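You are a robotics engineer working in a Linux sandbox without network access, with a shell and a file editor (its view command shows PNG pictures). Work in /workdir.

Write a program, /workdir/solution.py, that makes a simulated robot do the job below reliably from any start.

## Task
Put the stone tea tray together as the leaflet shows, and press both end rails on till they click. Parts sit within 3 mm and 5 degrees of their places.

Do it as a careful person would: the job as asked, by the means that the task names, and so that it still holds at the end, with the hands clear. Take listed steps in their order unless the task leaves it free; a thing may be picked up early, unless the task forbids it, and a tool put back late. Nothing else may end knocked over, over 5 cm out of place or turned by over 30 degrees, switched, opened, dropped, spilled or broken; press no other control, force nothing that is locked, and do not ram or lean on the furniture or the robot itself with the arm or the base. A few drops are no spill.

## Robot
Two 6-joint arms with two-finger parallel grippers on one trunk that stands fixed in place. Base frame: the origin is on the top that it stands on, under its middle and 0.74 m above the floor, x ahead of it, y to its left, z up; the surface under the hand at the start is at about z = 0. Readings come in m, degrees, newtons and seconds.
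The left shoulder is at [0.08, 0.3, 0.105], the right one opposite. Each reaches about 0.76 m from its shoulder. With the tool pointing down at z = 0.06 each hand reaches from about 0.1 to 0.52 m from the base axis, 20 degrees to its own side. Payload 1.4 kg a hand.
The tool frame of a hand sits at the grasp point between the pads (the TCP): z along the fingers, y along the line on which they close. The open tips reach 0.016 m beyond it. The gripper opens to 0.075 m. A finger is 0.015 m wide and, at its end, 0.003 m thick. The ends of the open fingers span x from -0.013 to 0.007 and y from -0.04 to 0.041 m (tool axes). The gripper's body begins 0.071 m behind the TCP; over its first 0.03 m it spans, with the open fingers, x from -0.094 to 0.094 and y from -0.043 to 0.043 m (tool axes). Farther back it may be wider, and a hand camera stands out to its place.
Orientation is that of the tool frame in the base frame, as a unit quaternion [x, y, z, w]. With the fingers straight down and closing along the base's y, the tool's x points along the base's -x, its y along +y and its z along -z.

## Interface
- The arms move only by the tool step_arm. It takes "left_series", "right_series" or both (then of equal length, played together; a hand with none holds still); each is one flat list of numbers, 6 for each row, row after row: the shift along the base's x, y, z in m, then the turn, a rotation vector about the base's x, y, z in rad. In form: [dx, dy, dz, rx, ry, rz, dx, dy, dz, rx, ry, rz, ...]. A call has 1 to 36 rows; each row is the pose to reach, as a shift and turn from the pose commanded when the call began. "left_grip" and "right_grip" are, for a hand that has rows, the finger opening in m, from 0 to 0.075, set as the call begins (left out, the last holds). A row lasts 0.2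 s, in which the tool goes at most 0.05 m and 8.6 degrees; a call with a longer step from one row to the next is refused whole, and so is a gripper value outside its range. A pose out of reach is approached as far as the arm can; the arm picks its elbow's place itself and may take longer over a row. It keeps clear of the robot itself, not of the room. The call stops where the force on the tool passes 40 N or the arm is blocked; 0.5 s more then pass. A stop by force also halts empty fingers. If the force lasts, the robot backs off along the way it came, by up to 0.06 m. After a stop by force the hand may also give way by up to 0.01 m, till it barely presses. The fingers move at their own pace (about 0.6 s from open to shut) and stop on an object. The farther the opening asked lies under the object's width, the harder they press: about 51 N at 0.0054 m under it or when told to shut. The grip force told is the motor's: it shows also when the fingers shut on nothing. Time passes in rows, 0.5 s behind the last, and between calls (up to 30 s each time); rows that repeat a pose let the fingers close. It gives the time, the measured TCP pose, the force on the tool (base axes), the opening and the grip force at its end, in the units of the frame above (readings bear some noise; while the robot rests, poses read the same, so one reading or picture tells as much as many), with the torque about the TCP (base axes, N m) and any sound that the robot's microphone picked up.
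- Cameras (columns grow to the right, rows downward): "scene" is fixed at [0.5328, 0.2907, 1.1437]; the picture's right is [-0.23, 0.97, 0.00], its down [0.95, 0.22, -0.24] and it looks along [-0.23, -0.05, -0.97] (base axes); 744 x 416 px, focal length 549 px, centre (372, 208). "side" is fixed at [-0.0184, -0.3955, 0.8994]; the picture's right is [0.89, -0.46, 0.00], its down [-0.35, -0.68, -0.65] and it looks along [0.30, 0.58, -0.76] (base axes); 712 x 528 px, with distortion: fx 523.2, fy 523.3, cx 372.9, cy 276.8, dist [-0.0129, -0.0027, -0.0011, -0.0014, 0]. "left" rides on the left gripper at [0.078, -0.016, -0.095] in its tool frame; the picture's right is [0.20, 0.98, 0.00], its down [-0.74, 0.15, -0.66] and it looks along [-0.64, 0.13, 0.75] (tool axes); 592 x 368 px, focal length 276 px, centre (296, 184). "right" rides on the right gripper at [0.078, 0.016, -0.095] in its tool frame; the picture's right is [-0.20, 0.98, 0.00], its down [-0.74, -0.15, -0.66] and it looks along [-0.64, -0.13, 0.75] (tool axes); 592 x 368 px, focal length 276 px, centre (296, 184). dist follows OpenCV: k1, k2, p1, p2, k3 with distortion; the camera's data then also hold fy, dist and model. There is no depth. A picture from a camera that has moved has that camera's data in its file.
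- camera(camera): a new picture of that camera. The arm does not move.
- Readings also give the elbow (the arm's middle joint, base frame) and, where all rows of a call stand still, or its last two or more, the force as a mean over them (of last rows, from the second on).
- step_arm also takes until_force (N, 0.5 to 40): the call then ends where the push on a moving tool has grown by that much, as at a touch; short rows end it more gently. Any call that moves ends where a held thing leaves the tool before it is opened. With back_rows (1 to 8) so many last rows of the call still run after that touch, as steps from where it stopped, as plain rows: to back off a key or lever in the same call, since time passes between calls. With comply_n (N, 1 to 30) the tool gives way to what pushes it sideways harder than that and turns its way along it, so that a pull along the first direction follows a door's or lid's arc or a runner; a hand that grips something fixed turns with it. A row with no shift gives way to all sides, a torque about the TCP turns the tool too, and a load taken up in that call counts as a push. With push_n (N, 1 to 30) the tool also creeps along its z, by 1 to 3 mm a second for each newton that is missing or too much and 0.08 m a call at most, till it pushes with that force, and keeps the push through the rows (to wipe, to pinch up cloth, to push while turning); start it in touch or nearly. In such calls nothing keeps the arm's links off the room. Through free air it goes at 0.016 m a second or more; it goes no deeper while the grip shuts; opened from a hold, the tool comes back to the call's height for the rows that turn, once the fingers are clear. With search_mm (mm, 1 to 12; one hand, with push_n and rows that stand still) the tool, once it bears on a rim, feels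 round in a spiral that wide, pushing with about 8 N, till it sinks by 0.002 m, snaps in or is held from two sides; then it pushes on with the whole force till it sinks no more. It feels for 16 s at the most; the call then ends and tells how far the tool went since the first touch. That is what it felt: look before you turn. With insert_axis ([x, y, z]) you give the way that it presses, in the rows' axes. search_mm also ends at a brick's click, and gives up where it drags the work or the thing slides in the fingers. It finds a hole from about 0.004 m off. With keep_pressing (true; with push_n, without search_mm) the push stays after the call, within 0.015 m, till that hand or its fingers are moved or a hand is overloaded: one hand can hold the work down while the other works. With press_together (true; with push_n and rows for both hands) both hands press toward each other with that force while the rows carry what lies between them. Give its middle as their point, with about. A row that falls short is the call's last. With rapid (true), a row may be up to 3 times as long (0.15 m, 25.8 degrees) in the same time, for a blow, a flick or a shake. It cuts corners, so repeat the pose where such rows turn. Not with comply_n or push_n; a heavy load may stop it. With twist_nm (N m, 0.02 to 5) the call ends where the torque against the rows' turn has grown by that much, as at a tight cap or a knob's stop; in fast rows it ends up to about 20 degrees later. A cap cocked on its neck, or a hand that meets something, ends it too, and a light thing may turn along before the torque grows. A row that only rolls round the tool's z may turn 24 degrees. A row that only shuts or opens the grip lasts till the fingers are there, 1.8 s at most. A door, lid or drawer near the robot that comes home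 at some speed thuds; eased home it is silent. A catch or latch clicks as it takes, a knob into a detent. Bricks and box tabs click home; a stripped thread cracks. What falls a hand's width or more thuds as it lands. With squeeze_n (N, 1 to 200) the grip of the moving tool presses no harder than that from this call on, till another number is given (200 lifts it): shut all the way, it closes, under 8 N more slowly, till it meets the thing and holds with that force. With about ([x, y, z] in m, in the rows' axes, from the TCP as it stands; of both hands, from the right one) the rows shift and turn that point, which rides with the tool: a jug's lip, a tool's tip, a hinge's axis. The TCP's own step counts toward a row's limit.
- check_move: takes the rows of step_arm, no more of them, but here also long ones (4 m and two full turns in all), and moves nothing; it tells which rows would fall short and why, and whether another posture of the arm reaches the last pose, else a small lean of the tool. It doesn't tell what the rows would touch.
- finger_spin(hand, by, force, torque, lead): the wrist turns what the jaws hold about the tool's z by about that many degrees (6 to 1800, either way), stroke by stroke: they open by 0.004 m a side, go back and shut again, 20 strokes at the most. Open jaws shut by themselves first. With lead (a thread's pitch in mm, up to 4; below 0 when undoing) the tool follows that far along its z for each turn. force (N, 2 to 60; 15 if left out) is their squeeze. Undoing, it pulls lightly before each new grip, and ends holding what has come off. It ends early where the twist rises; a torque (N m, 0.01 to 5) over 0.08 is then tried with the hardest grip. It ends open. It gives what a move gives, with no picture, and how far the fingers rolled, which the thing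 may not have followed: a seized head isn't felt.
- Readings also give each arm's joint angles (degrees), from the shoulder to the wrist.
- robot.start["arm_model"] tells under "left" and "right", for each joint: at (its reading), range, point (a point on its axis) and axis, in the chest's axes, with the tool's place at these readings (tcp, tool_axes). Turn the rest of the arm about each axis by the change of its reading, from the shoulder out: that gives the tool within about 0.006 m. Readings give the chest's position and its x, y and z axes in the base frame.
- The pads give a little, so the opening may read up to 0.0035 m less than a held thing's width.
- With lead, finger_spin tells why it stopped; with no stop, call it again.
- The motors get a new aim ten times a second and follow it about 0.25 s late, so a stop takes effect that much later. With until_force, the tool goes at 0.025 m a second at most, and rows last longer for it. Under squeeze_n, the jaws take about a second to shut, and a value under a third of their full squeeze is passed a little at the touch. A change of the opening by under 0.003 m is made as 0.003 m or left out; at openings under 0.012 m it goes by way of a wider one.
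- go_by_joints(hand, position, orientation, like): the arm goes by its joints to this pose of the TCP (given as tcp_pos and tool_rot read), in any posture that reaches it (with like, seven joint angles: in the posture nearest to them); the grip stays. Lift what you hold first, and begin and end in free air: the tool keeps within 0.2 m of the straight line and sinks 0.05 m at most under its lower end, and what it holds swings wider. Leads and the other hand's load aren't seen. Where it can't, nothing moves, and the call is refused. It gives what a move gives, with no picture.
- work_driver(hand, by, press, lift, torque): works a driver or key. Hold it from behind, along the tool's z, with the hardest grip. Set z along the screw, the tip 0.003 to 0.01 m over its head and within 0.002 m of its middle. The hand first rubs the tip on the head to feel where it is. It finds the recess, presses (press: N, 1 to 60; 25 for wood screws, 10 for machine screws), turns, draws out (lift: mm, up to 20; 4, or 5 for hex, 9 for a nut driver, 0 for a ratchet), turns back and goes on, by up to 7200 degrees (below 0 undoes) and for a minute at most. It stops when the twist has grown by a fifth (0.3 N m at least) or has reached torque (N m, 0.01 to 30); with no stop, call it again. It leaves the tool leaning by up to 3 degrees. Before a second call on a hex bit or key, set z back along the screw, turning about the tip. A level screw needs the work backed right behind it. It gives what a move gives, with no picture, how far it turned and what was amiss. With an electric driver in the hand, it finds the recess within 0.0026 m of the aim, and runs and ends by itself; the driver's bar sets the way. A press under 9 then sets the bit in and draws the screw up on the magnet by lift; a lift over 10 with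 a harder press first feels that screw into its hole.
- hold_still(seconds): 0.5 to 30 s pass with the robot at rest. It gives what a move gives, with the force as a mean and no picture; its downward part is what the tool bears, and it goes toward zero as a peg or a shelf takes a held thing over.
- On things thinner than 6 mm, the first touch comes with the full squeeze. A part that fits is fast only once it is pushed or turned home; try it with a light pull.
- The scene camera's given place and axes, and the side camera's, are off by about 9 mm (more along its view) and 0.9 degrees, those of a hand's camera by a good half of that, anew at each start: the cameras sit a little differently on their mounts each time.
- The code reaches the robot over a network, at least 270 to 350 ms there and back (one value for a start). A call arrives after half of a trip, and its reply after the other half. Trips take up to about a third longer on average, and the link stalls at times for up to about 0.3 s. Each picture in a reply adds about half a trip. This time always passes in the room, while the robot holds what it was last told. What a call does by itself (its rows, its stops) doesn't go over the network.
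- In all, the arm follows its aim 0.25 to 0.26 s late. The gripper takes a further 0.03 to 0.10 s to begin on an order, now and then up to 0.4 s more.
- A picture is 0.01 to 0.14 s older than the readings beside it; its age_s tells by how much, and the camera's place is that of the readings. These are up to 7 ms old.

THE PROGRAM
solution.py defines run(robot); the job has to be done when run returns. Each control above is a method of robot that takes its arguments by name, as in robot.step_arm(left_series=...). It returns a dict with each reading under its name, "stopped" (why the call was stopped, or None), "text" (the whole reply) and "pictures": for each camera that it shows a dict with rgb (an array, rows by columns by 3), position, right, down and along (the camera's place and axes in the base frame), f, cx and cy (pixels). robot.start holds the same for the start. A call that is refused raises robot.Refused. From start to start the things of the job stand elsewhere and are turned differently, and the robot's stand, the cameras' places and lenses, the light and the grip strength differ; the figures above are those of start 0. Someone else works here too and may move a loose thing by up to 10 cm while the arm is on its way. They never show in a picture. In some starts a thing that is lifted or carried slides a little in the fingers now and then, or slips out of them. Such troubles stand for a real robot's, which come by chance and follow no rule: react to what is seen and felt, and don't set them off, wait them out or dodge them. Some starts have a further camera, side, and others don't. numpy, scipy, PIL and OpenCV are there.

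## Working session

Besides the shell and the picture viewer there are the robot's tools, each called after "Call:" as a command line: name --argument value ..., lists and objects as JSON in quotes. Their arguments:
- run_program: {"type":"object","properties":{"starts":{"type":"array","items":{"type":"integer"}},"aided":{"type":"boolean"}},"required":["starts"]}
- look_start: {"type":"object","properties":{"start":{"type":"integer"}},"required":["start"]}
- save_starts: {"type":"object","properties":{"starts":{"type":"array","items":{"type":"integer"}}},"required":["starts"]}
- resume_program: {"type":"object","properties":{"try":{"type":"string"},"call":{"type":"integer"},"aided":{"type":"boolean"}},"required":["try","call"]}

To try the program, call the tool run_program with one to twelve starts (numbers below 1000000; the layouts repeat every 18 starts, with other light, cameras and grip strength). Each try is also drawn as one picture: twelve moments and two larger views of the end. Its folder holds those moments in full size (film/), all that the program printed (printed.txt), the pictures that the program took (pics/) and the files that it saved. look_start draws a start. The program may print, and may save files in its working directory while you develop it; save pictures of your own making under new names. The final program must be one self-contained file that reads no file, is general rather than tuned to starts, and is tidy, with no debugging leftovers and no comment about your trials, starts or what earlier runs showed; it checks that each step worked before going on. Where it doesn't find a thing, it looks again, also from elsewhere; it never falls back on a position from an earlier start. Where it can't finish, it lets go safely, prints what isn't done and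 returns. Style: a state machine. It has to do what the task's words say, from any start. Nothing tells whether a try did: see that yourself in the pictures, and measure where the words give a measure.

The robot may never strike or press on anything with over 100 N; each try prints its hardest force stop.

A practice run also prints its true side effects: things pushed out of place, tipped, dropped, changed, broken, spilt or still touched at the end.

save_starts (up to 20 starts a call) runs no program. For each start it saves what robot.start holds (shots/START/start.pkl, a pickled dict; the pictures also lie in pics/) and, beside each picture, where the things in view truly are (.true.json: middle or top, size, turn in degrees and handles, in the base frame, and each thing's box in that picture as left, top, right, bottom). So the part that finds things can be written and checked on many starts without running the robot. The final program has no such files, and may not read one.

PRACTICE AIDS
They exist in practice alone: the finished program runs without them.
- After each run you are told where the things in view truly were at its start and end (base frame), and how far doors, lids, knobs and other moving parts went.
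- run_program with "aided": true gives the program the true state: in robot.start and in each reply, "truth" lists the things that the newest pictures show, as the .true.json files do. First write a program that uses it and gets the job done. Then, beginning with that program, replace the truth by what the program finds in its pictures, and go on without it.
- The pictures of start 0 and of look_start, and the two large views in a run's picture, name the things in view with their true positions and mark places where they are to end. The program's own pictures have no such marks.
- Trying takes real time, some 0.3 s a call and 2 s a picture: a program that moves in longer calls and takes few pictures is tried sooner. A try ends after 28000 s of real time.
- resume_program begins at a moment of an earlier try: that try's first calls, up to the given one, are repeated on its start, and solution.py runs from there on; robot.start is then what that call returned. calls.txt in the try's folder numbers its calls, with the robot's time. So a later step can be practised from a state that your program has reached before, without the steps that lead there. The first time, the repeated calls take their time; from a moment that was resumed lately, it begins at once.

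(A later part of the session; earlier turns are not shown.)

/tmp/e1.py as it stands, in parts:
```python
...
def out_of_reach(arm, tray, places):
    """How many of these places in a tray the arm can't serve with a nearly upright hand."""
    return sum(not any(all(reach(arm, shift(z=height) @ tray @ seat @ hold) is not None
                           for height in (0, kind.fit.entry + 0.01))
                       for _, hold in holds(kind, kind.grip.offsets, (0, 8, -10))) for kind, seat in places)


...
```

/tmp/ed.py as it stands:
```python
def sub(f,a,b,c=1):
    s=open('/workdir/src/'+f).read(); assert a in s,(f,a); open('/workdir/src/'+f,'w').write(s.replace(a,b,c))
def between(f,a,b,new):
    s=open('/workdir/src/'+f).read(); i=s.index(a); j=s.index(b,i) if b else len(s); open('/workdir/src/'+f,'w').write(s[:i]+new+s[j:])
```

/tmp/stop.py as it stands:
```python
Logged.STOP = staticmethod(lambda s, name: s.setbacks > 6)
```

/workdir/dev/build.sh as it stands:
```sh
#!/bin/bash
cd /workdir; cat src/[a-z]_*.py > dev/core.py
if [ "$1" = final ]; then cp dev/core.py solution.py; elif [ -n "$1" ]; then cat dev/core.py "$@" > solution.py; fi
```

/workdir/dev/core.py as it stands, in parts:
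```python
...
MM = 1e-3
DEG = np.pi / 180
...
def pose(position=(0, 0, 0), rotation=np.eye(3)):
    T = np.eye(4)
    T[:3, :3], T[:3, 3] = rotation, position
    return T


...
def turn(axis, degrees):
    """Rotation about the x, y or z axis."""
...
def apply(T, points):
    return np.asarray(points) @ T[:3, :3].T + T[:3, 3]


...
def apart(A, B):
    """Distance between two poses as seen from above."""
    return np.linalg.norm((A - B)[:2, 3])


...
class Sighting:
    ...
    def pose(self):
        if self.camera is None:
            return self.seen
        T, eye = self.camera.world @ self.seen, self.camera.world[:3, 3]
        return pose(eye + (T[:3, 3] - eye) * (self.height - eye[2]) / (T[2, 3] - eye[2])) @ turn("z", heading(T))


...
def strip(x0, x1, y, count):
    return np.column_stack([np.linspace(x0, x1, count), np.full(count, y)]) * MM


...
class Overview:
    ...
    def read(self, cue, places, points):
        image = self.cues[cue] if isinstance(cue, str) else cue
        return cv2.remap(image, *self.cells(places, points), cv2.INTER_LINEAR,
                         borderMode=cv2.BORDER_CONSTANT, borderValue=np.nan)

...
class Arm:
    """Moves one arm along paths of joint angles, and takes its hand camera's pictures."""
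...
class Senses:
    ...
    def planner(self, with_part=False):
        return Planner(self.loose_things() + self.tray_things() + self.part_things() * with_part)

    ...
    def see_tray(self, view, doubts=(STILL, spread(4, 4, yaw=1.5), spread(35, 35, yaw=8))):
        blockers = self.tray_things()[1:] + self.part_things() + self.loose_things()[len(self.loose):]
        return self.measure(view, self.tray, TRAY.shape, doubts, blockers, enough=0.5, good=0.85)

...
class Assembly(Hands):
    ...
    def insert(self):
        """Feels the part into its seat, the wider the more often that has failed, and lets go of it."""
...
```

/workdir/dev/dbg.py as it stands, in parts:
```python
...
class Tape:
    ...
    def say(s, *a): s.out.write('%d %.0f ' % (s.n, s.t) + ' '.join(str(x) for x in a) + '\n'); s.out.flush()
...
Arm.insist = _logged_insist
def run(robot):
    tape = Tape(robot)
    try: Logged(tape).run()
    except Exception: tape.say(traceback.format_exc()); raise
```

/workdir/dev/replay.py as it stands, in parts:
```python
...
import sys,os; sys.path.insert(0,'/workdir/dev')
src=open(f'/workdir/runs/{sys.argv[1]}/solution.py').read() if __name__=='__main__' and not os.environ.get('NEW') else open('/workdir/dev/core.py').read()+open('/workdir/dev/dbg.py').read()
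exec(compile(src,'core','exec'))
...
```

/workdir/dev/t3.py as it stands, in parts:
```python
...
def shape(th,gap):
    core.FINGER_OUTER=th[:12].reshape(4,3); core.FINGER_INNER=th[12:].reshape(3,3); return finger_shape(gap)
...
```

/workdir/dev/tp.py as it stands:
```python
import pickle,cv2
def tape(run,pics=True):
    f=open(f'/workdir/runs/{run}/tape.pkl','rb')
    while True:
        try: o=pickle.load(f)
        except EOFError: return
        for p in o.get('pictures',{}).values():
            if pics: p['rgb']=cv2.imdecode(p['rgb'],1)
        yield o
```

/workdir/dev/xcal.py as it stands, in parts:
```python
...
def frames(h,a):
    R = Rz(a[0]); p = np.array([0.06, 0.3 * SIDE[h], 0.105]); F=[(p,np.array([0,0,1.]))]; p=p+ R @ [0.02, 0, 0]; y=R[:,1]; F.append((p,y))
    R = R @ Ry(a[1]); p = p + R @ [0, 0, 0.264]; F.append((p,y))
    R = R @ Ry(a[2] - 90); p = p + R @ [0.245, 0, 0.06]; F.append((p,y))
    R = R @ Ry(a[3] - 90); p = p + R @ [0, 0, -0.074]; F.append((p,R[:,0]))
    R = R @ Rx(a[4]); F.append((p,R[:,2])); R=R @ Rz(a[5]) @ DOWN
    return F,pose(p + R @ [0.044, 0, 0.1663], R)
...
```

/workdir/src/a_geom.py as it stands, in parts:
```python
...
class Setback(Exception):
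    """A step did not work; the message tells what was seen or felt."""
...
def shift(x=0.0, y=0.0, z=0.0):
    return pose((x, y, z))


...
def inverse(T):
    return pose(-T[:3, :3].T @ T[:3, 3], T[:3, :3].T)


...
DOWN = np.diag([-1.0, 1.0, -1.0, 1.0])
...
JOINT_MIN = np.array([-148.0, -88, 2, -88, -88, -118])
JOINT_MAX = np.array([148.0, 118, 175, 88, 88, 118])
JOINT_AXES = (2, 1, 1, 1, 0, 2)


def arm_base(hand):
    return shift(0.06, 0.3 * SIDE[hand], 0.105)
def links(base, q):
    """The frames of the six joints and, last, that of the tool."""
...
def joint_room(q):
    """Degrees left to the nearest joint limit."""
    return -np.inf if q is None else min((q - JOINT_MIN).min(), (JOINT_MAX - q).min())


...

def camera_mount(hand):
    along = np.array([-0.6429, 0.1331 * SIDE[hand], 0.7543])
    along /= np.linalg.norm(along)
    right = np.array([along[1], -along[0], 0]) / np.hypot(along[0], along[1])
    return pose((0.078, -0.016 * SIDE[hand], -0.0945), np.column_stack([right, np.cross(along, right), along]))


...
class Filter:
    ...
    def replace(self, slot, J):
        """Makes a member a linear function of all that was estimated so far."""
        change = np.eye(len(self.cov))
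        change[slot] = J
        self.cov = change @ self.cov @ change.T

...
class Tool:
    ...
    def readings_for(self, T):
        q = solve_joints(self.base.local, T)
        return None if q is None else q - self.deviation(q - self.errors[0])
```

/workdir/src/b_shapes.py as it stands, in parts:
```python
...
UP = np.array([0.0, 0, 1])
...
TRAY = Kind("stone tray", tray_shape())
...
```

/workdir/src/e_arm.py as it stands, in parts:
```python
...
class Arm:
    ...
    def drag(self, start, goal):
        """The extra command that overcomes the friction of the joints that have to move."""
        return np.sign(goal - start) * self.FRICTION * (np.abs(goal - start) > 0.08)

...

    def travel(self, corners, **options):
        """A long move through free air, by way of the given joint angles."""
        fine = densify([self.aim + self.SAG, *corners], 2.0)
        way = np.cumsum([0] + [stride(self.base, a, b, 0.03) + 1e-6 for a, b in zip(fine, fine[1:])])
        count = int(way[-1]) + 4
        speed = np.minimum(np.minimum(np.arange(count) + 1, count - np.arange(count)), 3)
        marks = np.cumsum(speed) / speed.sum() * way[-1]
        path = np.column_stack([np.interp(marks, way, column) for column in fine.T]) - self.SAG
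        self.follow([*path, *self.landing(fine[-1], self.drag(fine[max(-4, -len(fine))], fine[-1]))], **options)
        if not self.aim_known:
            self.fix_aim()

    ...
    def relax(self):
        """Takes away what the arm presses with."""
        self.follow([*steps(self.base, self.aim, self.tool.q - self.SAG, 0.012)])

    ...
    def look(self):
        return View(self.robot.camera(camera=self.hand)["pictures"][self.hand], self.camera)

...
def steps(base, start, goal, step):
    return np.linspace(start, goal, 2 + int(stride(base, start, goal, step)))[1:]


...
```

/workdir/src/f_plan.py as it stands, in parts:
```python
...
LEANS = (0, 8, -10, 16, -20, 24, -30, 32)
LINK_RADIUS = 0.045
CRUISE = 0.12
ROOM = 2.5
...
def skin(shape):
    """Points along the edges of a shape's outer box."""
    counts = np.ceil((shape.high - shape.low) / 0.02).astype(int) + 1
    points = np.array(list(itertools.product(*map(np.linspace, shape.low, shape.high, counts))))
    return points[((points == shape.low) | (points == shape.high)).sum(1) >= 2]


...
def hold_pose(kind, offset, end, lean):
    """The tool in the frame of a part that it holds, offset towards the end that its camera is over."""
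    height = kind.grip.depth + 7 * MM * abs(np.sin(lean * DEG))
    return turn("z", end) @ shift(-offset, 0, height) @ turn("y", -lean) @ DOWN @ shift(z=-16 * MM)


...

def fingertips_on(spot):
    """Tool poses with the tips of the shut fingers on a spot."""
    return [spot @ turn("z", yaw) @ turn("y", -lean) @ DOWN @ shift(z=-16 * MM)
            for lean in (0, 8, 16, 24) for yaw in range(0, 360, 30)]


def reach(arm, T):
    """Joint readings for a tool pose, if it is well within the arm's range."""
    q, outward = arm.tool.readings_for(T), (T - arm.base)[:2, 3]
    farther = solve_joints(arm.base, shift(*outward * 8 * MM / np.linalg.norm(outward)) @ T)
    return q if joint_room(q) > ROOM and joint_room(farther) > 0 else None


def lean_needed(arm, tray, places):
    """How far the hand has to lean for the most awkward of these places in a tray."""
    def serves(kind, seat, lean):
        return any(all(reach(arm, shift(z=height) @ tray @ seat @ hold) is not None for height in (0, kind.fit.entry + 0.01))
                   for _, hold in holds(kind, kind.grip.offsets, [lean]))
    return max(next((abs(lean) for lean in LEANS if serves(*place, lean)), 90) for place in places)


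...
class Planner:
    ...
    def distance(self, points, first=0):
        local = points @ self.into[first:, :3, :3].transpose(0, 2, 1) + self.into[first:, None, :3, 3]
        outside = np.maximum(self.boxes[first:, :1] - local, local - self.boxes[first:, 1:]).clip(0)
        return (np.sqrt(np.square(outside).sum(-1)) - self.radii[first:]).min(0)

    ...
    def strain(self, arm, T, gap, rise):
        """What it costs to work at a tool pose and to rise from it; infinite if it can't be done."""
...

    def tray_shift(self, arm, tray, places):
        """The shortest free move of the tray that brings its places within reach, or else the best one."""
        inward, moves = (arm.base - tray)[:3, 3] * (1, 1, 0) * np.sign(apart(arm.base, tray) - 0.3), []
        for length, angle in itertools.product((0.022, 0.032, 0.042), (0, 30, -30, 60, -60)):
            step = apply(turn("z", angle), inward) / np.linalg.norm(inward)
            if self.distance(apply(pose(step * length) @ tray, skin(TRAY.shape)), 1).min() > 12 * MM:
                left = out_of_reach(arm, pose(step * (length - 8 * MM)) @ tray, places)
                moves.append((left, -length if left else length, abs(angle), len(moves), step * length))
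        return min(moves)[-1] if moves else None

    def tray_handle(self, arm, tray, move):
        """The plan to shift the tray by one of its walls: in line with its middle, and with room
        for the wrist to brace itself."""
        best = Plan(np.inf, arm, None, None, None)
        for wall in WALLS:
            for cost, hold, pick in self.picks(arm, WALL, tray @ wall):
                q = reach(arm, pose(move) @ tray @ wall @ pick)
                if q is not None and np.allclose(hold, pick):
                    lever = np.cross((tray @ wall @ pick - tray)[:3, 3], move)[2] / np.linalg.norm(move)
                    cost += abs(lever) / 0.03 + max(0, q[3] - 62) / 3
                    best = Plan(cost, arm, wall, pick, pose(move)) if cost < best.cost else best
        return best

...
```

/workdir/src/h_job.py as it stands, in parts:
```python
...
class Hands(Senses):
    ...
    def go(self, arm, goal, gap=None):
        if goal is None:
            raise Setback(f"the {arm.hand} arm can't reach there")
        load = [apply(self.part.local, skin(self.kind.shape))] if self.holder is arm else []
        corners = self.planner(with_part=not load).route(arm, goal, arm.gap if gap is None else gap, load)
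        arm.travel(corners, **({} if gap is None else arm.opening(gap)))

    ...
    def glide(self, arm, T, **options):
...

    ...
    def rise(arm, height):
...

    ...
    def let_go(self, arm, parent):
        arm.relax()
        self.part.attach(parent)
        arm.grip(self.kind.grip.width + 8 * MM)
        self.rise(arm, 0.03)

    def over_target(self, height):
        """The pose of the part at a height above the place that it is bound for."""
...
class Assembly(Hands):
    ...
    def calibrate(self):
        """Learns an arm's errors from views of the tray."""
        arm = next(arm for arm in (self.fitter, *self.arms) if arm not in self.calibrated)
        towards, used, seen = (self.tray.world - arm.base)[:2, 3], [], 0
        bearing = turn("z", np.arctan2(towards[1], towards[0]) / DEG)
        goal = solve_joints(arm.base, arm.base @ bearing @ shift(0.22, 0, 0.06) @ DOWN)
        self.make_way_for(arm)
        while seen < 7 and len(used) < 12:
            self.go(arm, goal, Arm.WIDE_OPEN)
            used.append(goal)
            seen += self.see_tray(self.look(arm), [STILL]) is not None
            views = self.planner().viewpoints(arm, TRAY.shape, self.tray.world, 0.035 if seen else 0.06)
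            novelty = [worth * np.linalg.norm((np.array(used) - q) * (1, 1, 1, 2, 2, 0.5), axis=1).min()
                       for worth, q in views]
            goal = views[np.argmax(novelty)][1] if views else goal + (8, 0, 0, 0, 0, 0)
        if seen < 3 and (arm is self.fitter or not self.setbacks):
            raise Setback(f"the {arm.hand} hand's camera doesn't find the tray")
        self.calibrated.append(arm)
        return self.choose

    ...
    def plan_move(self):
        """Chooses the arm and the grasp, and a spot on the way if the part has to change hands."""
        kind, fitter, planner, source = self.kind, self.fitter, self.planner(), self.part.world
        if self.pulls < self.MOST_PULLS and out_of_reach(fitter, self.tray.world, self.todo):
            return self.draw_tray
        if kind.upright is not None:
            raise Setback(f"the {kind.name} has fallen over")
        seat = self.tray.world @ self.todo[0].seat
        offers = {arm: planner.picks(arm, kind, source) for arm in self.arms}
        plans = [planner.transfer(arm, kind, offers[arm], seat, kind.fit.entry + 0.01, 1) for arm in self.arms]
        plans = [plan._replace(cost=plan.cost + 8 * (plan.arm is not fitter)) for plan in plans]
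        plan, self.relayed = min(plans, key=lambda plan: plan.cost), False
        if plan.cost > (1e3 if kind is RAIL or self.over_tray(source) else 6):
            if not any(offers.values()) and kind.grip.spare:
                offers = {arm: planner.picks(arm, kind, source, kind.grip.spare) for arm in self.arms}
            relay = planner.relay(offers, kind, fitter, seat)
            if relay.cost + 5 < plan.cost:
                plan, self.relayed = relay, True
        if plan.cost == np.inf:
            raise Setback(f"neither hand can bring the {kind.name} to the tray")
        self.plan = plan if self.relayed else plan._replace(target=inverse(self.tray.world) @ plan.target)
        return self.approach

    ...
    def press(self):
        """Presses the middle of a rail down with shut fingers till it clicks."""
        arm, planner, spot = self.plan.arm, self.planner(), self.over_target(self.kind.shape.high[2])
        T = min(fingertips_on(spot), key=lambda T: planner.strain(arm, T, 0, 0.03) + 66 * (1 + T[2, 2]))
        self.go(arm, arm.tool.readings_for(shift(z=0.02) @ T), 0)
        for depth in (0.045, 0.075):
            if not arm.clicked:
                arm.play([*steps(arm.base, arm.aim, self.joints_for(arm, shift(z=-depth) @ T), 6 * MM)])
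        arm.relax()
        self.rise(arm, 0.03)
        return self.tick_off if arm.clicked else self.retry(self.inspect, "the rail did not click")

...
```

```bash
cd /workdir; cat /tmp/rails.py; grep -h "plan end rail" runs/020_*/log.txt | cut -c1-110; cat > /tmp/e5.py <<'EOF'
exec(open('/tmp/ed.py').read())
between('f_plan.py','    def tray_shift','    def tray_handle','''    def tray_shift(self, arm, tray, places):
        """The shortest free move of the tray that makes its places easiest to reach; None if none helps."""
        inward = (arm.base - tray)[:3, 3] * (1, 1, 0) * np.sign(apart(arm.base, tray) - 0.3)
        best, move = lean_needed(arm, tray, places), None
        for length, angle in itertools.product((0.022, 0.032, 0.042), (0, 20, -20, 45, -45)):
            step = apply(turn("z", angle), inward) / np.linalg.norm(inward)
            if self.distance(apply(pose(step * length + 0.013 * UP) @ tray, skin(TRAY.shape)), 1).min() > 9 * MM:
                lean = max(EASY_LEAN, lean_needed(arm, pose(step * (length - 5 * MM)) @ tray, places))
                lean -= length * np.cos(angle * DEG) * (lean > EASY_LEAN)
                if lean < best:
                    best, move = lean, step * length
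        return move

''')
sub('f_plan.py','LINK_RADIUS = 0.045\n','EASY_LEAN = 10\nLINK_RADIUS = 0.045\n')
sub('h_job.py','''        if self.pulls < self.MOST_PULLS and out_of_reach(fitter, self.tray.world, self.todo):
''','''        lean = lean_needed(fitter, self.tray.world, self.todo)
        if lean > (max(LEANS) if self.pulls else EASY_LEAN) and self.pulls < self.MOST_PULLS:
''')
between('h_job.py','''        while seen < 7 and len(used) < 12:''','''            self.go(arm, goal, Arm.WIDE_OPEN)''','''        while seen < 7 and len(used) < seen + 3:
''')
sub('h_job.py','''        if seen < 3 and (arm is self.fitter or not self.setbacks):''','''        if seen < 5 and (arm is self.fitter or self.setbacks < 2):''')
EOF
python3 /tmp/e5.py
```

```text
Logged.STOP = staticmethod(lambda s, name: s.setbacks > 3)
_init = Assembly.__init__
def _i(s, robot):
    _init(s, robot); s.todo = s.todo[-2:]
Logged.__init__ = _i
357 768    plan end rail left cost 3.2  lean 0 off 70 roll 0 at [153. 384.]
393 859    plan end rail left cost 0.3  lean 0 off 45 roll 0 at [140.  89.]
427 964    plan end rail left cost 3.4  lean 8 off 43 roll 0 at [125. 444.]
466 1100    plan end rail left cost 0.5  lean 0 off 45 roll 0 at [238. 167.]
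546 1036    plan end rail left cost 0.4  lean 0 off 45 roll 0 at [219. 327.]
585 1142    plan end rail left cost 1.9  lean 8 off 47 roll 0 at [150.  78.]
531 1116    plan end rail left cost 0.5  lean 0 off 45 roll 0 at [216. 188.]
484 923    plan end rail left cost 0.4  lean 0 off 45 roll 0 at [207. 296.]
521 1040    plan end rail left cost 0.3  lean 0 off 45 roll 0 at [156.  55.]
416 814    plan end rail right cost 14.3  lean 30 off 62 roll 0 at [ 184. -368.]
470 920    plan end rail right cost 0.5  lean 0 off 45 roll 0 at [ 167. -116.]
437 1117    plan end rail left cost 1.4  lean 10 off 42 roll 0 at [151. 481.]
471 1198    plan end rail left cost 1.6  lean 0 off 45 roll 0 at [150. 101.]
```

```bash
cd /workdir; dev/build.sh dev/dbg.py /tmp/rails.py
```

```text
(no output)
```

Call:
run_program --starts '[4,22,40,24]' --aided true

```text
start 4: the program ran to its end; ended at 392 s after 187 calls; force stops 0; side effects: none; picture: runs/027_start4/film.png
truly, at the start (base frame, m): stone tea tray middle [0.408, 0.098, 0.027], turned -8.0 degrees; drip pan middle [0.386, 0.345, 0.01], turned 4.0 degrees; notched bearer middle [0.392, 0.468, 0.01], turned -86.0 degrees; notched bearer middle [0.328, 0.538, 0.01], turned 109.0 degrees; pale slat middle [0.397, -0.147, 0.007], turned -4.0 degrees; dark slat middle [0.366, -0.244, 0.007], turned -5.0 degrees; pale slat middle [0.399, -0.061, 0.007], turned -4.0 degrees; pale slat middle [0.397, -0.448, 0.007], turned 152.0 degrees; pale slat middle [0.392, -0.195, 0.007], turned 1.0 degrees; dark slat middle [0.443, -0.296, 0.007], turned -1.0 degrees; pale slat middle [0.451, -0.354, 0.007], turned 2.0 degrees; end rail middle [0.22, 0.189, 0.015], turned 2.0 degrees; end rail middle [0.145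, 0.123, 0.012], turned 172.0 degrees; rail block middle [0.22, 0.189, 0.007], turned -88.0 degrees; rail block middle [0.215, -0.055, 0.007], turned -90.0 degrees; tea tray leaflet middle [0.684, 0.065, 0.133], turned -91.0 degrees
truly, at the end (base frame, m): stone tea tray middle [0.393, 0.103, 0.027], turned -8.0 degrees; drip pan middle [0.386, 0.345, 0.01], turned 4.0 degrees; notched bearer middle [0.392, 0.468, 0.01], turned -86.0 degrees; notched bearer middle [0.328, 0.538, 0.01], turned 109.0 degrees; pale slat middle [0.397, -0.147, 0.007], turned -4.0 degrees; dark slat middle [0.366, -0.244, 0.007], turned -5.0 degrees; pale slat middle [0.399, -0.061, 0.007], turned -4.0 degrees; pale slat middle [0.397, -0.448, 0.007], turned 152.0 degrees; pale slat middle [0.392, -0.195, 0.007], turned 1.0 degrees; dark slat middle [0.443, -0.296, 0.007], turned -1.0 degrees; pale slat middle [0.451, -0.354, 0.007], turned 2.0 degrees; end rail middle [0.512, 0.087, 0.055], turned -8.0 degrees; end rail middle [0.274, 0.119, 0.055], turned 172.0 degrees
The tea tray is put together.

start 22: the program ran to its end; ended at 354 s after 146 calls; force stops 0; side effects: none; picture: runs/027_start22/film.png
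truly, at the start (base frame, m): stone tea tray middle [0.408, 0.098, 0.027], turned -8.0 degrees; drip pan middle [0.386, 0.345, 0.01], turned 4.0 degrees; notched bearer middle [0.392, 0.468, 0.01], turned -86.0 degrees; notched bearer middle [0.328, 0.538, 0.01], turned 109.0 degrees; pale slat middle [0.397, -0.147, 0.007], turned -4.0 degrees; dark slat middle [0.366, -0.244, 0.007], turned -5.0 degrees; pale slat middle [0.399, -0.061, 0.007], turned -4.0 degrees; pale slat middle [0.397, -0.448, 0.007], turned 152.0 degrees; pale slat middle [0.392, -0.195, 0.007], turned 1.0 degrees; dark slat middle [0.443, -0.296, 0.007], turned -1.0 degrees; pale slat middle [0.451, -0.354, 0.007], turned 2.0 degrees; end rail middle [0.22, 0.189, 0.015], turned 2.0 degrees; end rail middle [0.145, 0.123, 0.012], turned 172.0 degrees; rail block middle [0.22, 0.189, 0.007], turned -88.0 degrees; rail block middle [0.215, -0.055, 0.007], turned -90.0 degrees; tea tray leaflet middle [0.684, 0.065, 0.133], turned -91.0 degrees
truly, at the end (base frame, m): stone tea tray middle [0.393, 0.103, 0.027], turned -8.0 degrees; drip pan middle [0.386, 0.345, 0.01], turned 4.0 degrees; notched bearer middle [0.392, 0.468, 0.01], turned -86.0 degrees; notched bearer middle [0.328, 0.538, 0.01], turned 109.0 degrees; pale slat middle [0.397, -0.147, 0.007], turned -4.0 degrees; dark slat middle [0.366, -0.244, 0.007], turned -5.0 degrees; pale slat middle [0.399, -0.061, 0.007], turned -4.0 degrees; pale slat middle [0.397, -0.448, 0.007], turned 152.0 degrees; pale slat middle [0.392, -0.195, 0.007], turned 1.0 degrees; dark slat middle [0.443, -0.296, 0.007], turned -1.0 degrees; pale slat middle [0.451, -0.354, 0.007], turned 2.0 degrees; end rail middle [0.512, 0.087, 0.056],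 turned -8.0 degrees; end rail middle [0.145, 0.123, 0.012], turned 172.0 degrees; tea tray leaflet middle [0.684, 0.065, 0.133], turned -91.0 degrees; rail block middle [0.22, 0.189, 0.007], turned -88.0 degrees; rail block middle [0.215, -0.055, 0.007], turned -90.0 degrees
Setback: the rail did not click.
Setback: the rail did not click.
Setback: the rail did not click.
Setback: the rail did not click.

start 40: the program ran to its end; ended at 404 s after 202 calls; force stops 0; side effects: none; picture: runs/027_start40/film.png
truly, at the start (base frame, m): stone tea tray middle [0.408, 0.098, 0.027], turned -8.0 degrees; drip pan middle [0.386, 0.345, 0.01], turned 4.0 degrees; notched bearer middle [0.392, 0.468, 0.01], turned -86.0 degrees; notched bearer middle [0.328, 0.538, 0.01], turned 109.0 degrees; pale slat middle [0.397, -0.147, 0.007], turned -4.0 degrees; dark slat middle [0.366, -0.244, 0.007], turned -5.0 degrees; pale slat middle [0.399, -0.061, 0.007], turned -4.0 degrees; pale slat middle [0.397, -0.448, 0.007], turned 152.0 degrees; pale slat middle [0.392, -0.195, 0.007], turned 1.0 degrees; dark slat middle [0.443, -0.296, 0.007], turned -1.0 degrees; pale slat middle [0.451, -0.354, 0.007], turned 2.0 degrees; end rail middle [0.22, 0.189, 0.015], turned 2.0 degrees; end rail middle [0.145, 0.123, 0.012], turned 172.0 degrees; rail block middle [0.22, 0.189, 0.007], turned -88.0 degrees; rail block middle [0.215, -0.055, 0.007], turned -90.0 degrees; tea tray leaflet middle [0.684, 0.065, 0.133], turned -91.0 degrees
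truly, at the end (base frame, m): stone tea tray middle [0.392, 0.104, 0.027], turned -8.0 degrees; drip pan middle [0.386, 0.345, 0.01], turned 4.0 degrees; notched bearer middle [0.392, 0.468, 0.01], turned -86.0 degrees; notched bearer middle [0.328, 0.538, 0.01], turned 109.0 degrees; pale slat middle [0.397, -0.147, 0.007], turned -4.0 degrees; dark slat middle [0.366, -0.244, 0.007], turned -5.0 degrees; pale slat middle [0.399, -0.061, 0.007], turned -4.0 degrees; pale slat middle [0.397, -0.448, 0.007], turned 152.0 degrees; pale slat middle [0.392, -0.195, 0.007], turned 1.0 degrees; dark slat middle [0.443, -0.296, 0.007], turned -1.0 degrees; pale slat middle [0.451, -0.354, 0.007], turned 2.0 degrees; end rail middle [0.511, 0.088, 0.055], turned -8.0 degrees; end rail middle [0.273, 0.12, 0.055], turned 172.0 degrees
The tea tray is put together.

start 24: the program ran to its end; ended at 384 s after 220 calls; force stops 0; side effects: none; picture: runs/027_start24/film.png
truly, at the start (base frame, m): stone tea tray middle [0.409, -0.203, 0.027], turned 5.0 degrees; drip pan middle [0.395, 0.036, 0.01], turned -2.0 degrees; notched bearer middle [0.502, 0.263, 0.01], turned -79.0 degrees; notched bearer middle [0.338, 0.192, 0.01], turned -87.0 degrees; pale slat middle [0.423, -0.582, 0.007], turned 2.0 degrees; dark slat middle [0.371, -0.536, 0.007], turned -4.0 degrees; pale slat middle [0.355, -0.402, 0.007], turned 31.0 degrees; pale slat middle [0.47, -0.712, 0.007], turned -25.0 degrees; pale slat middle [0.386, -0.498, 0.007], turned 0.0 degrees; dark slat middle [0.148, -0.608, 0.007], turned 107.0 degrees; pale slat middle [0.343, -0.623, 0.007], turned 1.0 degrees; end rail middle [0.162, -0.115, 0.015], turned 15.0 degrees;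 end rail middle [0.182, -0.367, 0.015], turned -8.0 degrees; rail block middle [0.182, -0.367, 0.007], turned -98.0 degrees
truly, at the end (base frame, m): stone tea tray middle [0.383, -0.204, 0.027], turned 6.0 degrees; drip pan middle [0.395, 0.036, 0.01], turned -2.0 degrees; notched bearer middle [0.502, 0.263, 0.01], turned -79.0 degrees; notched bearer middle [0.338, 0.192, 0.01], turned -87.0 degrees; pale slat middle [0.423, -0.582, 0.007], turned 2.0 degrees; dark slat middle [0.371, -0.536, 0.007], turned -4.0 degrees; pale slat middle [0.355, -0.402, 0.007], turned 31.0 degrees; pale slat middle [0.47, -0.712, 0.007], turned -25.0 degrees; pale slat middle [0.386, -0.498, 0.007], turned 0.0 degrees; dark slat middle [0.148, -0.608, 0.007], turned 107.0 degrees; pale slat middle [0.343, -0.623, 0.007], turned 1.0 degrees; end rail middle [0.264, -0.216, 0.055], turned 6.0 degrees; end rail middle [0.503, -0.192, 0.055], turned 6.0 degrees
The tea tray is put together.
```

```bash
cd /workdir; grep -h "plan end rail" runs/027_*/log.txt | cut -c1-110;  awk '/PRESS/{c++} c>=1 && c<3' runs/027_start22/log.txt | cut -c1-220 | head -24; grep -h -A4 PRESS runs/027_start4/log.txt runs/027_start40/log.txt | cut -c1-200; grep insist runs/027_start4/log.txt | cut -c1-150
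```

```text
100 215    plan end rail left cost 13.7  lean 30 off 37 roll 0 at [230. 188.  13.]
143 193    plan end rail right cost 4.6  lean 10 off 42 roll 6 at [ 186. -368.   14.]
194 296    plan end rail right cost 0.3  lean 0 off 45 roll 0 at [ 167. -114.   13.]
95 207    plan end rail left cost 13.8  lean 30 off 37 roll 0 at [221. 189.  13.]
161 299    plan end rail left cost 0.2  lean 0 off 45 roll 0 at [144. 124.  11.]
99 209    plan end rail left cost 13.6  lean 30 off 37 roll 0 at [224. 187.  14.]
176 306    plan end rail left cost 0.2  lean 0 off 45 roll 0 at [146. 121.  11.]
120 288 PRESS
125 301       glide [-0.  0. 30.] miss [-1.1  0.5 -4.5] dq [ 0.  -0.5 -6.   6.5 -0.  -0. ] err [-0.01  0.1   0.7  -0.4  -0.01  0.03]
125 301 SETBACK the rail did not click
125 301 INSPECT
127 304     stone tray OK q0.96/1.0/74 [ 0.1  0.5 -0.2  0.   0.   0.1] true-est [-9.6  0.2  1.6 -0.2]
127 304     end rail OK q0.93/1.0/79 [ 0.   0.1 -0.7  0.   0.  -0. ] true-est [ 0.5  9.4  1.7 -0.2]
127 304    off [-0.1  0.1 -0.5] ends z [-0.5 -0.6]
127 304 PRESS
132 318       glide [-0.  0. 30.] miss [-0.8 -0.4  0.2] dq [ 0.  -0.5 -6.   6.5 -0.  -0. ] err [-0.06 -0.02 -0.07  0.23 -0.06  0.02]
132 318 SETBACK the rail did not click
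132 318 INSPECT
134 322     stone tray OK q0.83/1.0/127 [-0.1 -0.1  0.3 -0.  -0.  -0.1] true-est [-9.5  0.2  1.4 -0.2]
134 322     end rail OK q0.93/0.8/83 [ 0.   0.4 -0.3 -0.   0.   0. ] true-est [ 0.5  9.1  1.3 -0.2]
134 322    off [-0.4  0.1 -0.2] ends z [-0.2 -0.3]
117 281 PRESS
120 289    ! step_arm None heard: snap
122 294       glide [-0.  0. 30.] miss [0.1 0.  1.6] dq [ 0.   0.5 -7.7  7.2 -0.  -0. ] err [ 0.03 -0.01 -0.2   0.15 -0.06  0.02]
122 294 CHOOSE
122 294 EXAMINE
--
181 367 PRESS
183 376    ! step_arm None heard: snap
185 381       glide [-0.  0. 30.] miss [0.2 0.1 0.8] dq [ 0.1 -0.7 -6.1  6.7 -0.  -0.1] err [ 0.05 -0.06 -0.13  0.1   0.    0.06]
185 381 CHOOSE
185 381 FINISH
--
120 284 PRESS
123 293    ! step_arm None heard: snap
125 297       glide [-0.  0. 30.] miss [-0.  -0.6  0.7] dq [ 0.   0.3 -7.2  7.  -0.  -0. ] err [-0.06  0.07 -0.18  0.09  0.01  0.03]
125 297 CHOOSE
125 297 EXAMINE
--
196 379 PRESS
198 388    ! step_arm None heard: snap
200 393       glide [-0.  0. 30.] miss [-0.5 -0.6 -0.5] dq [ 0.1 -0.6 -6.1  6.7 -0.  -0.1] err [-0.15 -0.12  0.25 -0.27  0.01  0.06]
200 393 CHOOSE
200 393 FINISH
51 164       insist left [-18.4  11.3   0.1] lead [-0.1 -0.9  1.   0.5  0.   0.2] q [-40.   8. 112.  62.   1. -62.] [2.7, -3.3, 2.7] 0.0139
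52 166       insist left [-16.9  10.5   0.1] lead [-0.4 -0.9  1.2  2.8 -0.   0.5] q [-40.   6. 114.  60.   1. -61.] [4.5, -4.6, 1.0] 0.0143
53 168       insist left [-16.4  10.    0.1] lead [-0.8 -1.   1.4  6.2 -0.2  0.9] q [-40.   4. 116.  58.   1. -61.] [8.4, -2.0, -0.8] 0.0147
54 169       insist left [-16.    9.6   0.1] lead [-1.1 -0.9  1.5  9.1 -0.4  1.3] q [-40.   4. 116.  58.   1. -61.] [10.7, -2.5, 0.4] 0.0147
55 171       insist left [-15.3   9.    0.2] lead [-1.2 -0.9  1.5 11.9 -0.9  1.5] q [-40.   4. 116.  58.   1. -61.] [11.9, -3.3, -3.1] 0.0147
56 172       insist left [-12.6   8.5   0.1] lead [-1.  -0.9  1.6 14.2 -1.6  1.1] q [-40.   4. 116.  59.   1. -61.] [12.6, -1.5, -2.7] 0.0147
57 174       insist left [-5.2  5.7 -0.4] lead [-0.8 -0.7  1.6 14.9 -1.4  0.8] q [-41.   4. 116.  61.   1. -60.] [12.6, -4.4, -3.5] 0.0143
58 175       insist left [-2.6  4.4 -0.3] lead [-0.6 -0.6  1.6 15.5 -1.3  0.7] q [-41.   4. 116.  61.   0. -61.] [12.5, -4.9, -3.7] 0.014
59 176       insist left [-1.2  3.4 -0.6] lead [-0.5 -0.4  1.6 15.8 -1.1  0.6] q [-41.   4. 116.  62.   0. -61.] [11.2, -5.1, -3.4] 0.014
```

```bash
cd /workdir; cat /tmp/q.py; python3 /tmp/q.py 027_start22 120 125 left | cut -c1-260; python3 /tmp/q.py 027_start4 117 121 left | cut -c1-260; dev/show 027_start4 96 117 160 | grep -v glide
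```

```text
import sys; sys.path.insert(0,'/workdir/dev')
from tp import tape
from core import *
np.set_printoptions(precision=2,suppress=True,linewidth=200)
run,a,b=sys.argv[1],int(sys.argv[2]),int(sys.argv[3]); hand=sys.argv[4]
for n,o in enumerate(tape(run,False)):
    if n>b: break
    if n>=a and o['call'][0]!='camera':
        k=o['call'][1]; s=np.reshape(k.get(hand+'_series',[0]*6),(-1,6))
        print(n,o['call'][0],len(s),(s[-1]*[1e3,1e3,1e3,57.3,57.3,57.3]),o.get(hand+'_tcp_pos'),o.get(hand+'_joint angles'),o.get(hand+'_force'),o.get(hand+'_ft_torque'),o.get('stopped'))
        if len(sys.argv)>5: print(o['text'])
121 step_arm 10 [ 73.06 -11.81 -45.3   -1.52  -9.34  -0.22] [0.509, 0.0903, 0.1006] [26.5, 43.6, 0.0, 50.1, 65.6, 98.1, 14.1] [0.6, -1.0, 0.5] [-0.03, -0.02, 0.01] None
122 step_arm 12 [  0.83   0.97 -66.41   0.07   0.13   0.2 ] [0.5147, 0.0882, 0.0797] [26.4, 38.8, 0.0, 64.0, 52.0, 98.1, 14.1] [-1.8, 1.1, 12.1] [-0.01, 0.02, 0.0] None
123 step_arm 6 [ -0.18  -0.16 -30.18   0.02   0.03  -0.  ] [0.5459, 0.0772, 0.0471] [26.3, 41.5, 0.0, 68.8, 38.2, 99.0, 14.0] [2.4, -0.4, 7.3] [0.08, 0.14, -0.04] None
124 step_arm 6 [ 37.03 -14.89  45.01  -4.29 -10.56   0.22] [0.5482, 0.0779, 0.049] [26.2, 41.4, 0.0, 68.7, 37.9, 99.1, 14.0] [-1.3, 0.2, -0.5] [-0.02, -0.02, 0.0] None
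125 step_arm 9 [ 2.05  0.81 31.88 -0.13 -0.48  0.2 ] [0.547, 0.0786, 0.0745] [26.1, 41.0, 0.0, 63.4, 44.0, 99.1, 14.0] [-1.4, 1.3, -1.0] [0.02, 0.0, 0.0] None
118 step_arm 10 [ 72.5  -11.88 -45.55  -1.54  -9.19  -0.11] [0.5081, 0.0906, 0.1026] [26.5, 43.6, 0.0, 49.6, 66.2, 98.1, 14.2] [0.3, 0.5, 0.2] [0.02, 0.04, 0.01] None
119 step_arm 12 [  0.77   1.15 -66.3    0.07   0.11   0.22] [0.5087, 0.0909, 0.0796] [26.4, 38.8, 0.0, 63.6, 54.0, 98.0, 14.2] [-4.9, 1.3, 17.0] [-0.01, 0.06, 0.01] None
120 step_arm 6 [ -0.26  -0.18 -30.16   0.02   0.03  -0.  ] [0.5094, 0.0903, 0.0777] [26.5, 37.2, 0.0, 67.1, 50.3, 98.0, 14.0] [-10.0, 3.0, 24.4] [0.03, 0.12, 0.02] None
121 step_arm 7 [ 0.9  -2.22 75.39 -2.29 -4.78 -0.31] [0.5096, 0.0903, 0.0807] [26.5, 37.0, 0.0, 66.8, 50.7, 98.1, 13.8] [-0.8, 0.0, -0.6] [-0.02, 0.0, -0.03] None
97 223     end rail OK q0.82/1.0/62 [-0.5 -0.1  0.6 -0.8  0.4 -0.3] true-est [0.4 1.7 0.7 0.5]
99 226     end rail OK q0.90/1.0/62 [ 0.3 -0.2 -0.3 -0.4 -0.1  0. ] true-est [0.3 1.5 0.9 0.5]
101 229     end rail OK q0.78/1.0/55 [-0.1 -0.3 -0.  -0.4  0.  -0. ] true-est [0.4 1.7 1.  0.5]
101 229 GRASP
103 233 ALIGN
105 239     end rail OK q0.96/1.0/27 [ 0.8  0.2 -0.2 -0.2 -0.  -0.3] true-est [2.4 1.3 2.9 0.1] TILT 2
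105 239     stone tray OK q0.94/1.0/58 [ 0.8  0.6  0.1 -0.   0.1  0.1] true-est [-0.1  1.9  0.8  0.2]
107 242     end rail OK q0.89/1.0/27 [ 0.  0. -0.  0. -0.  0.] true-est [ 2.9 -0.2  2.5  0.1] TILT 2
107 242     stone tray OK q0.94/1.0/65 [-0.2 -0.2 -0.7 -0.   0.2 -0.1] true-est [-0.   1.9  1.3  0.2]
107 242 INSERT
109 257       stroke (5, 18, -1.3) h 6.1 
110 260       stroke (4, 13, -0.5) h 5.4 
111 267       stroke (2, 3, 0) h 0.2 
112 270    height 0.4 force [1.7, -0.1, 1.1]
115 275 INSPECT
117 281     stone tray OK q0.97/1.0/70 [-0.5 -0.1 -0.1 -0.   0.   0. ] true-est [-0.   2.   1.4  0.2]
117 281     end rail OK q0.96/0.9/68 [ 0.   0.  -0.3 -0.   0.  -0. ] true-est [ 3.  -0.   1.3  0.2]
117 281    off [-0.1  0.1 -0.3] ends z [-0.3 -0.3]
117 281 PRESS
```

```bash
cd /workdir; cat > /tmp/e6.py <<'EOF'
exec(open('/tmp/ed.py').read())
sub('a_geom.py','''def camera_mount(hand):''','''def bracing(frames):
    """By how much the commands must lead the joints for each newton that the fingertips press down with."""
    joints, axes = frames[:6, :3, 3], frames[range(6), :3, JOINT_AXES]
    return -np.cross(axes, apply(frames[6], (0, 0, FINGERTIP)) - joints)[:, 2] / JOINT_STIFFNESS / DEG


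def camera_mount(hand):''')
sub('a_geom.py','''JOINT_AXES = (2, 1, 1, 1, 0, 2)
''','''JOINT_AXES = (2, 1, 1, 1, 0, 2)
JOINT_STIFFNESS = np.array([80.0, 80, 80, 10, 10, 10])
FINGERTIP = 16 * MM
''')
sub('f_plan.py','shift(z=-16 * MM)','shift(z=-FINGERTIP)',5)
sub('e_arm.py','''    def travel(self, corners''','''    def press(self, forces):
        """Presses straight down, harder and harder, till a click is heard."""
        start, lead = self.tool.q, bracing(self.tool.frames)
        for force in forces:
            command = (start + force * lead + self.drag(start, start + lead)).clip(JOINT_MIN, JOINT_MAX)
            if self.clicked or self.play([*steps(self.base, self.aim, command, 6 * MM), command]):
                return

    def travel(self, corners''')
between('h_job.py','''        T = min(fingertips_on''','''        arm.relax()
        self.rise(arm, 0.03)
        return self.tick_off''','''        T = planner.pressing(arm, spot)
        self.go(arm, arm.tool.readings_for(shift(z=0.02) @ T), 0)
        self.see_tray(self.look(arm))
        self.glide(arm, shift(z=-2 * MM) @ self.over_target(self.kind.shape.high[2]) @ inverse(spot) @ T)
        arm.press((22, 30, 38))
''')
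sub('h_job.py','''        arm, planner, spot = self.plan.arm, self.planner(), self.over_target(self.kind.shape.high[2])
        T = planner.pressing(arm, spot)
        self.go(arm, arm.tool.readings_for(shift(z=0.02) @ T), 0)
        self.see_tray(self.look(arm))
        self.glide(arm, shift(z=-2 * MM) @ self.over_target(self.kind.shape.high[2]) @ inverse(spot) @ T)
''','''        arm, top = self.plan.arm, self.kind.shape.high[2]
        tool = self.planner().fingertips_on(arm, self.over_target(top))
        self.go(arm, arm.tool.readings_for(self.over_target(top + 0.02) @ tool), 0)
        if not self.see_tray(self.look(arm)):
            raise Setback("the tray is not under the hand")
        self.glide(arm, self.over_target(top - 2 * MM) @ tool)
''')
between('f_plan.py','def fingertips_on','def reach(','')
sub('f_plan.py','''    def tray_shift(self''','''    def fingertips_on(self, arm, spot):
        """The tool in the frame of a spot that its shut fingers press on, with little load on the wrist."""
        def cost(tool):
            q = reach(arm, spot @ tool)
            if q is None:
                return np.inf
            lead = 30 * bracing(links(arm.base, q))
            return (self.strain(arm, spot @ tool, 0, 0.03) + np.abs(lead[3:]).sum() / 4 + 20 * (1 + tool[2, 2])
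                    + max(0, -joint_room(q + lead)))
        return min((turn("z", yaw) @ turn("y", -lean) @ DOWN @ shift(z=-FINGERTIP)
                    for lean in (0, 8, -8, 16, -16, 24, -24, 32) for yaw in range(0, 360, 20)), key=cost)

    def tray_shift(self''')
s=open('/workdir/dev/dbg.py').read()
s=s.replace("def run(robot):",'''_press = Arm.press
def _logged_press(a, forces):
    play, T = a.play, a.tool.world
    def f(path, **k):
        r = play(path, **k); a.robot.say('      press moved', ((a.tool.world - T)[:3, 3] * 1e3).round(1), 'lead', (a.aim - a.tool.q).round(1), 'q', a.tool.q.round(), a.reply[a.hand + '_force'], 'lean %.0f' % (np.arccos(min(1, -T[2, 2])) / DEG)); return r
    a.play = f
    try: _press(a, forces)
    finally: del a.play
Arm.press = _logged_press
def run(robot):''')
open('/workdir/dev/dbg.py','w').write(s)
EOF
python3 /tmp/e6.py; dev/build.sh dev/dbg.py /tmp/rails.py; grep -n "def press" -A14 src/h_job.py
```

```text
446:    def press(self):
447-        """Presses the middle of a rail down with shut fingers till it clicks."""
448-        arm, top = self.plan.arm, self.kind.shape.high[2]
449-        tool = self.planner().fingertips_on(arm, self.over_target(top))
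450-        self.go(arm, arm.tool.readings_for(self.over_target(top + 0.02) @ tool), 0)
451-        if not self.see_tray(self.look(arm)):
452-            raise Setback("the tray is not under the hand")
453-        self.glide(arm, self.over_target(top - 2 * MM) @ tool)
454-        arm.press((22, 30, 38))
455-        arm.relax()
456-        self.rise(arm, 0.03)
457-        return self.tick_off if arm.clicked else self.retry(self.inspect, "the rail did not click")
458-
459-    def tick_off(self):
460-        """Notes the step as done; after trouble, other things may lie elsewhere."""
```

Call:
run_program --starts '[22,40]' --aided true

```text
start 22: the program ran to its end; ended at 398 s after 185 calls; force stops 0; side effects: none; picture: runs/028_start22/film.png
truly, at the start (base frame, m): stone tea tray middle [0.408, 0.098, 0.027], turned -8.0 degrees; drip pan middle [0.386, 0.345, 0.01], turned 4.0 degrees; notched bearer middle [0.392, 0.468, 0.01], turned -86.0 degrees; notched bearer middle [0.328, 0.538, 0.01], turned 109.0 degrees; pale slat middle [0.397, -0.147, 0.007], turned -4.0 degrees; dark slat middle [0.366, -0.244, 0.007], turned -5.0 degrees; pale slat middle [0.399, -0.061, 0.007], turned -4.0 degrees; pale slat middle [0.397, -0.448, 0.007], turned 152.0 degrees; pale slat middle [0.392, -0.195, 0.007], turned 1.0 degrees; dark slat middle [0.443, -0.296, 0.007], turned -1.0 degrees; pale slat middle [0.451, -0.354, 0.007], turned 2.0 degrees; end rail middle [0.22, 0.189, 0.015], turned 2.0 degrees; end rail middle [0.145, 0.123, 0.012], turned 172.0 degrees; rail block middle [0.22, 0.189, 0.007], turned -88.0 degrees; rail block middle [0.215, -0.055, 0.007], turned -90.0 degrees; tea tray leaflet middle [0.684, 0.065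, 0.133], turned -91.0 degrees
truly, at the end (base frame, m): stone tea tray middle [0.391, 0.104, 0.027], turned -7.0 degrees; drip pan middle [0.386, 0.345, 0.01], turned 4.0 degrees; notched bearer middle [0.392, 0.468, 0.01], turned -86.0 degrees; notched bearer middle [0.328, 0.538, 0.01], turned 109.0 degrees; pale slat middle [0.397, -0.147, 0.007], turned -4.0 degrees; dark slat middle [0.366, -0.244, 0.007], turned -5.0 degrees; pale slat middle [0.399, -0.061, 0.007], turned -4.0 degrees; pale slat middle [0.397, -0.448, 0.007], turned 152.0 degrees; pale slat middle [0.392, -0.195, 0.007], turned 1.0 degrees; dark slat middle [0.443, -0.296, 0.007], turned -1.0 degrees; pale slat middle [0.451, -0.354, 0.007], turned 2.0 degrees; end rail middle [0.51, 0.088, 0.055], turned -7.0 degrees; end rail middle [0.272, 0.119, 0.055], turned 173.0 degrees
The tea tray is put together.

start 40: the program ran to its end; ended at 434 s after 215 calls; force stops 0; side effects: none; picture: runs/028_start40/film.png
truly, at the start (base frame, m): stone tea tray middle [0.408, 0.098, 0.027], turned -8.0 degrees; drip pan middle [0.386, 0.345, 0.01], turned 4.0 degrees; notched bearer middle [0.392, 0.468, 0.01], turned -86.0 degrees; notched bearer middle [0.328, 0.538, 0.01], turned 109.0 degrees; pale slat middle [0.397, -0.147, 0.007], turned -4.0 degrees; dark slat middle [0.366, -0.244, 0.007], turned -5.0 degrees; pale slat middle [0.399, -0.061, 0.007], turned -4.0 degrees; pale slat middle [0.397, -0.448, 0.007], turned 152.0 degrees; pale slat middle [0.392, -0.195, 0.007], turned 1.0 degrees; dark slat middle [0.443, -0.296, 0.007], turned -1.0 degrees; pale slat middle [0.451, -0.354, 0.007], turned 2.0 degrees; end rail middle [0.22, 0.189,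 0.015], turned 2.0 degrees; end rail middle [0.145, 0.123, 0.012], turned 172.0 degrees; rail block middle [0.22, 0.189, 0.007], turned -88.0 degrees; rail block middle [0.215, -0.055, 0.007], turned -90.0 degrees; tea tray leaflet middle [0.684, 0.065, 0.133], turned -91.0 degrees
truly, at the end (base frame, m): stone tea tray middle [0.391, 0.104, 0.027], turned -8.0 degrees; drip pan middle [0.386, 0.345, 0.01], turned 4.0 degrees; notched bearer middle [0.392, 0.468, 0.01], turned -86.0 degrees; notched bearer middle [0.328, 0.538, 0.01], turned 109.0 degrees; pale slat middle [0.397, -0.147, 0.007], turned -4.0 degrees; dark slat middle [0.366, -0.244, 0.007], turned -5.0 degrees; pale slat middle [0.399, -0.061, 0.007], turned -4.0 degrees; pale slat middle [0.397, -0.448, 0.007], turned 152.0 degrees; pale slat middle [0.392, -0.195, 0.007], turned 1.0 degrees; dark slat middle [0.443, -0.296, 0.007], turned -1.0 degrees; pale slat middle [0.451, -0.354, 0.007], turned 2.0 degrees; end rail middle [0.51, 0.088, 0.055], turned -8.0 degrees; end rail middle [0.272, 0.12, 0.055], turned 172.0 degrees
Setback: the end rail stays 13 mm above its seat.
The tea tray is put together.
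```

```bash
cd /workdir; grep -h -A6 PRESS runs/028_*/log.txt | cut -c1-200 | grep -v -E "CHOOSE|EXAMINE|FINISH"
```

```text
118 281 PRESS
120 286     stone tray OK q0.97/1.0/34 [-0.3  0.5  0.2  0.1  0.   0. ] true-est [-3.9  3.6  1.3  1. ]
121 289       glide [  2.8   2.5 -21.2] miss [-1.3 -1.   5.8] dq [ 0.4 -0.7  6.1 -5.8 -0.1 -0.3] err [-0.05 -0.58 -0.24  0.44 -0.3   0.25]
122 294    ! step_arm None heard: snap
122 294       press moved [-4.8  1.8 -6.2] lead [ 0.   8.   4.8  7.6  0.9 -0. ] q [-24.  42.  59.  60.  -5. -15.] [-1.0, -1.2, 22.6] lean 24
124 300       glide [-0.  0. 30.] miss [ 0.5 -0.5  3.2] dq [ 0.   1.3 -9.1  7.8 -0.  -0. ] err [-0.03 -0.24 -0.11 -0.06  0.01  0.03]
--
177 371 PRESS
179 377     stone tray OK q0.94/1.0/144 [ 0.3 -1.   0.3 -0.1 -0.1 -0.1] true-est [-3.5  3.7  0.9  1. ]
180 380       glide [  1.   -0.3 -21. ] miss [-0.8  0.4  4.2] dq [ 0.1  0.6  4.2 -5.  -0.1  0.2] err [-0.02 -0.34 -0.58  0.96  0.02  0.01]
181 383    ! step_arm None heard: snap
181 383       press moved [-1.7  0.7 -3.2] lead [ 0.1  4.4  3.9 -1.  -0.  -0. ] q [-39.   7. 107.  62.   1.  -1.] [-0.4, -0.9, 23.7] lean 8
183 387       glide [-0.  0. 30.] miss [-0.5  0.6  0.2] dq [ 0.1 -0.7 -6.1  6.8 -0.  -0.1] err [ 0.07 -0.35  0.33 -0.18 -0.08 -0.05]
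--
120 279 PRESS
122 284     stone tray OK q0.97/1.0/35 [-0.6 -0.   0.2 -0.   0.1 -0. ] true-est [-2.6  4.7  1.5  0.1]
123 287       glide [  1.7   2.5 -24.7] miss [-0.5 -1.7  6.9] dq [ 0.3 -0.2  6.  -5.4 -0.1 -0.1] err [-0.05 -0.67 -0.27  0.2  -0.38  0.21]
124 292    ! step_arm None heard: snap
124 292       press moved [-5.2  1.9 -6.4] lead [0.  8.  4.9 7.7 0.9 0.1] q [-24.  42.  59.  60.  -5. -15.] [-0.9, 0.4, 22.0] lean 25
126 298       glide [-0.  0. 30.] miss [ 0.8 -0.4  1.6] dq [ 0.   1.4 -9.2  7.9 -0.  -0. ] err [ 0.02 -0.04 -0.15 -0.1  -0.07  0.02]
--
207 407 PRESS
209 413     stone tray OK q0.91/1.0/151 [ 0.4 -0.3  0.2 -0.1 -0.  -0.1] true-est [-1.7  4.9  0.8  0. ]
210 416       glide [  2.    0.  -20.9] miss [-1.1  0.6  5.2] dq [ 0.3  0.8  3.9 -4.9 -0.   0.2] err [-0.11 -0.34 -0.81  1.31  0.11 -0.09]
211 419    ! step_arm None heard: snap
211 419       press moved [-0.8 -0.2 -2.1] lead [ 0.2  4.5  4.2 -1.  -0.1  0. ] q [-40.   7. 107.  62.   1.  -2.] [0.8, -1.1, 23.5] lean 8
213 423       glide [-0.  0. 30.] miss [-0.7  0.6  0.1] dq [ 0.1 -0.7 -6.1  6.8 -0.  -0.1] err [ 0.02 -0.29  0.3  -0.11 -0.01  0.06]
```

```bash
cd /workdir; dev/build.sh dev/dbg.py /tmp/stop.py; cp -r src /tmp/src_029; cat > dev/res.py <<'EOF'
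"""res.py RUNPREFIX: one line per try, from the last truth in its tape and its log"""
import sys,glob,re; sys.path.insert(0,'/workdir/dev')
import numpy as np
from tp import tape
for d in sorted(glob.glob(f'/workdir/runs/{sys.argv[1]}_*'),key=lambda d:int(d.split('start')[-1])):
    log=open(d+'/log.txt').read().splitlines()
    sb=[l.split(' ',3)[0]+':'+l.split('SETBACK')[1].strip()[:58] for l in log if 'SETBACK' in l]
    print(d.split('/')[-1],log[-1][:30],'relays',sum('SET_ASIDE' in l for l in log),'TRACEBACK' if any('Traceback' in l for l in log) else '')
    for s in sb: print('      ',s)
EOF
```

```text
(no output)
```

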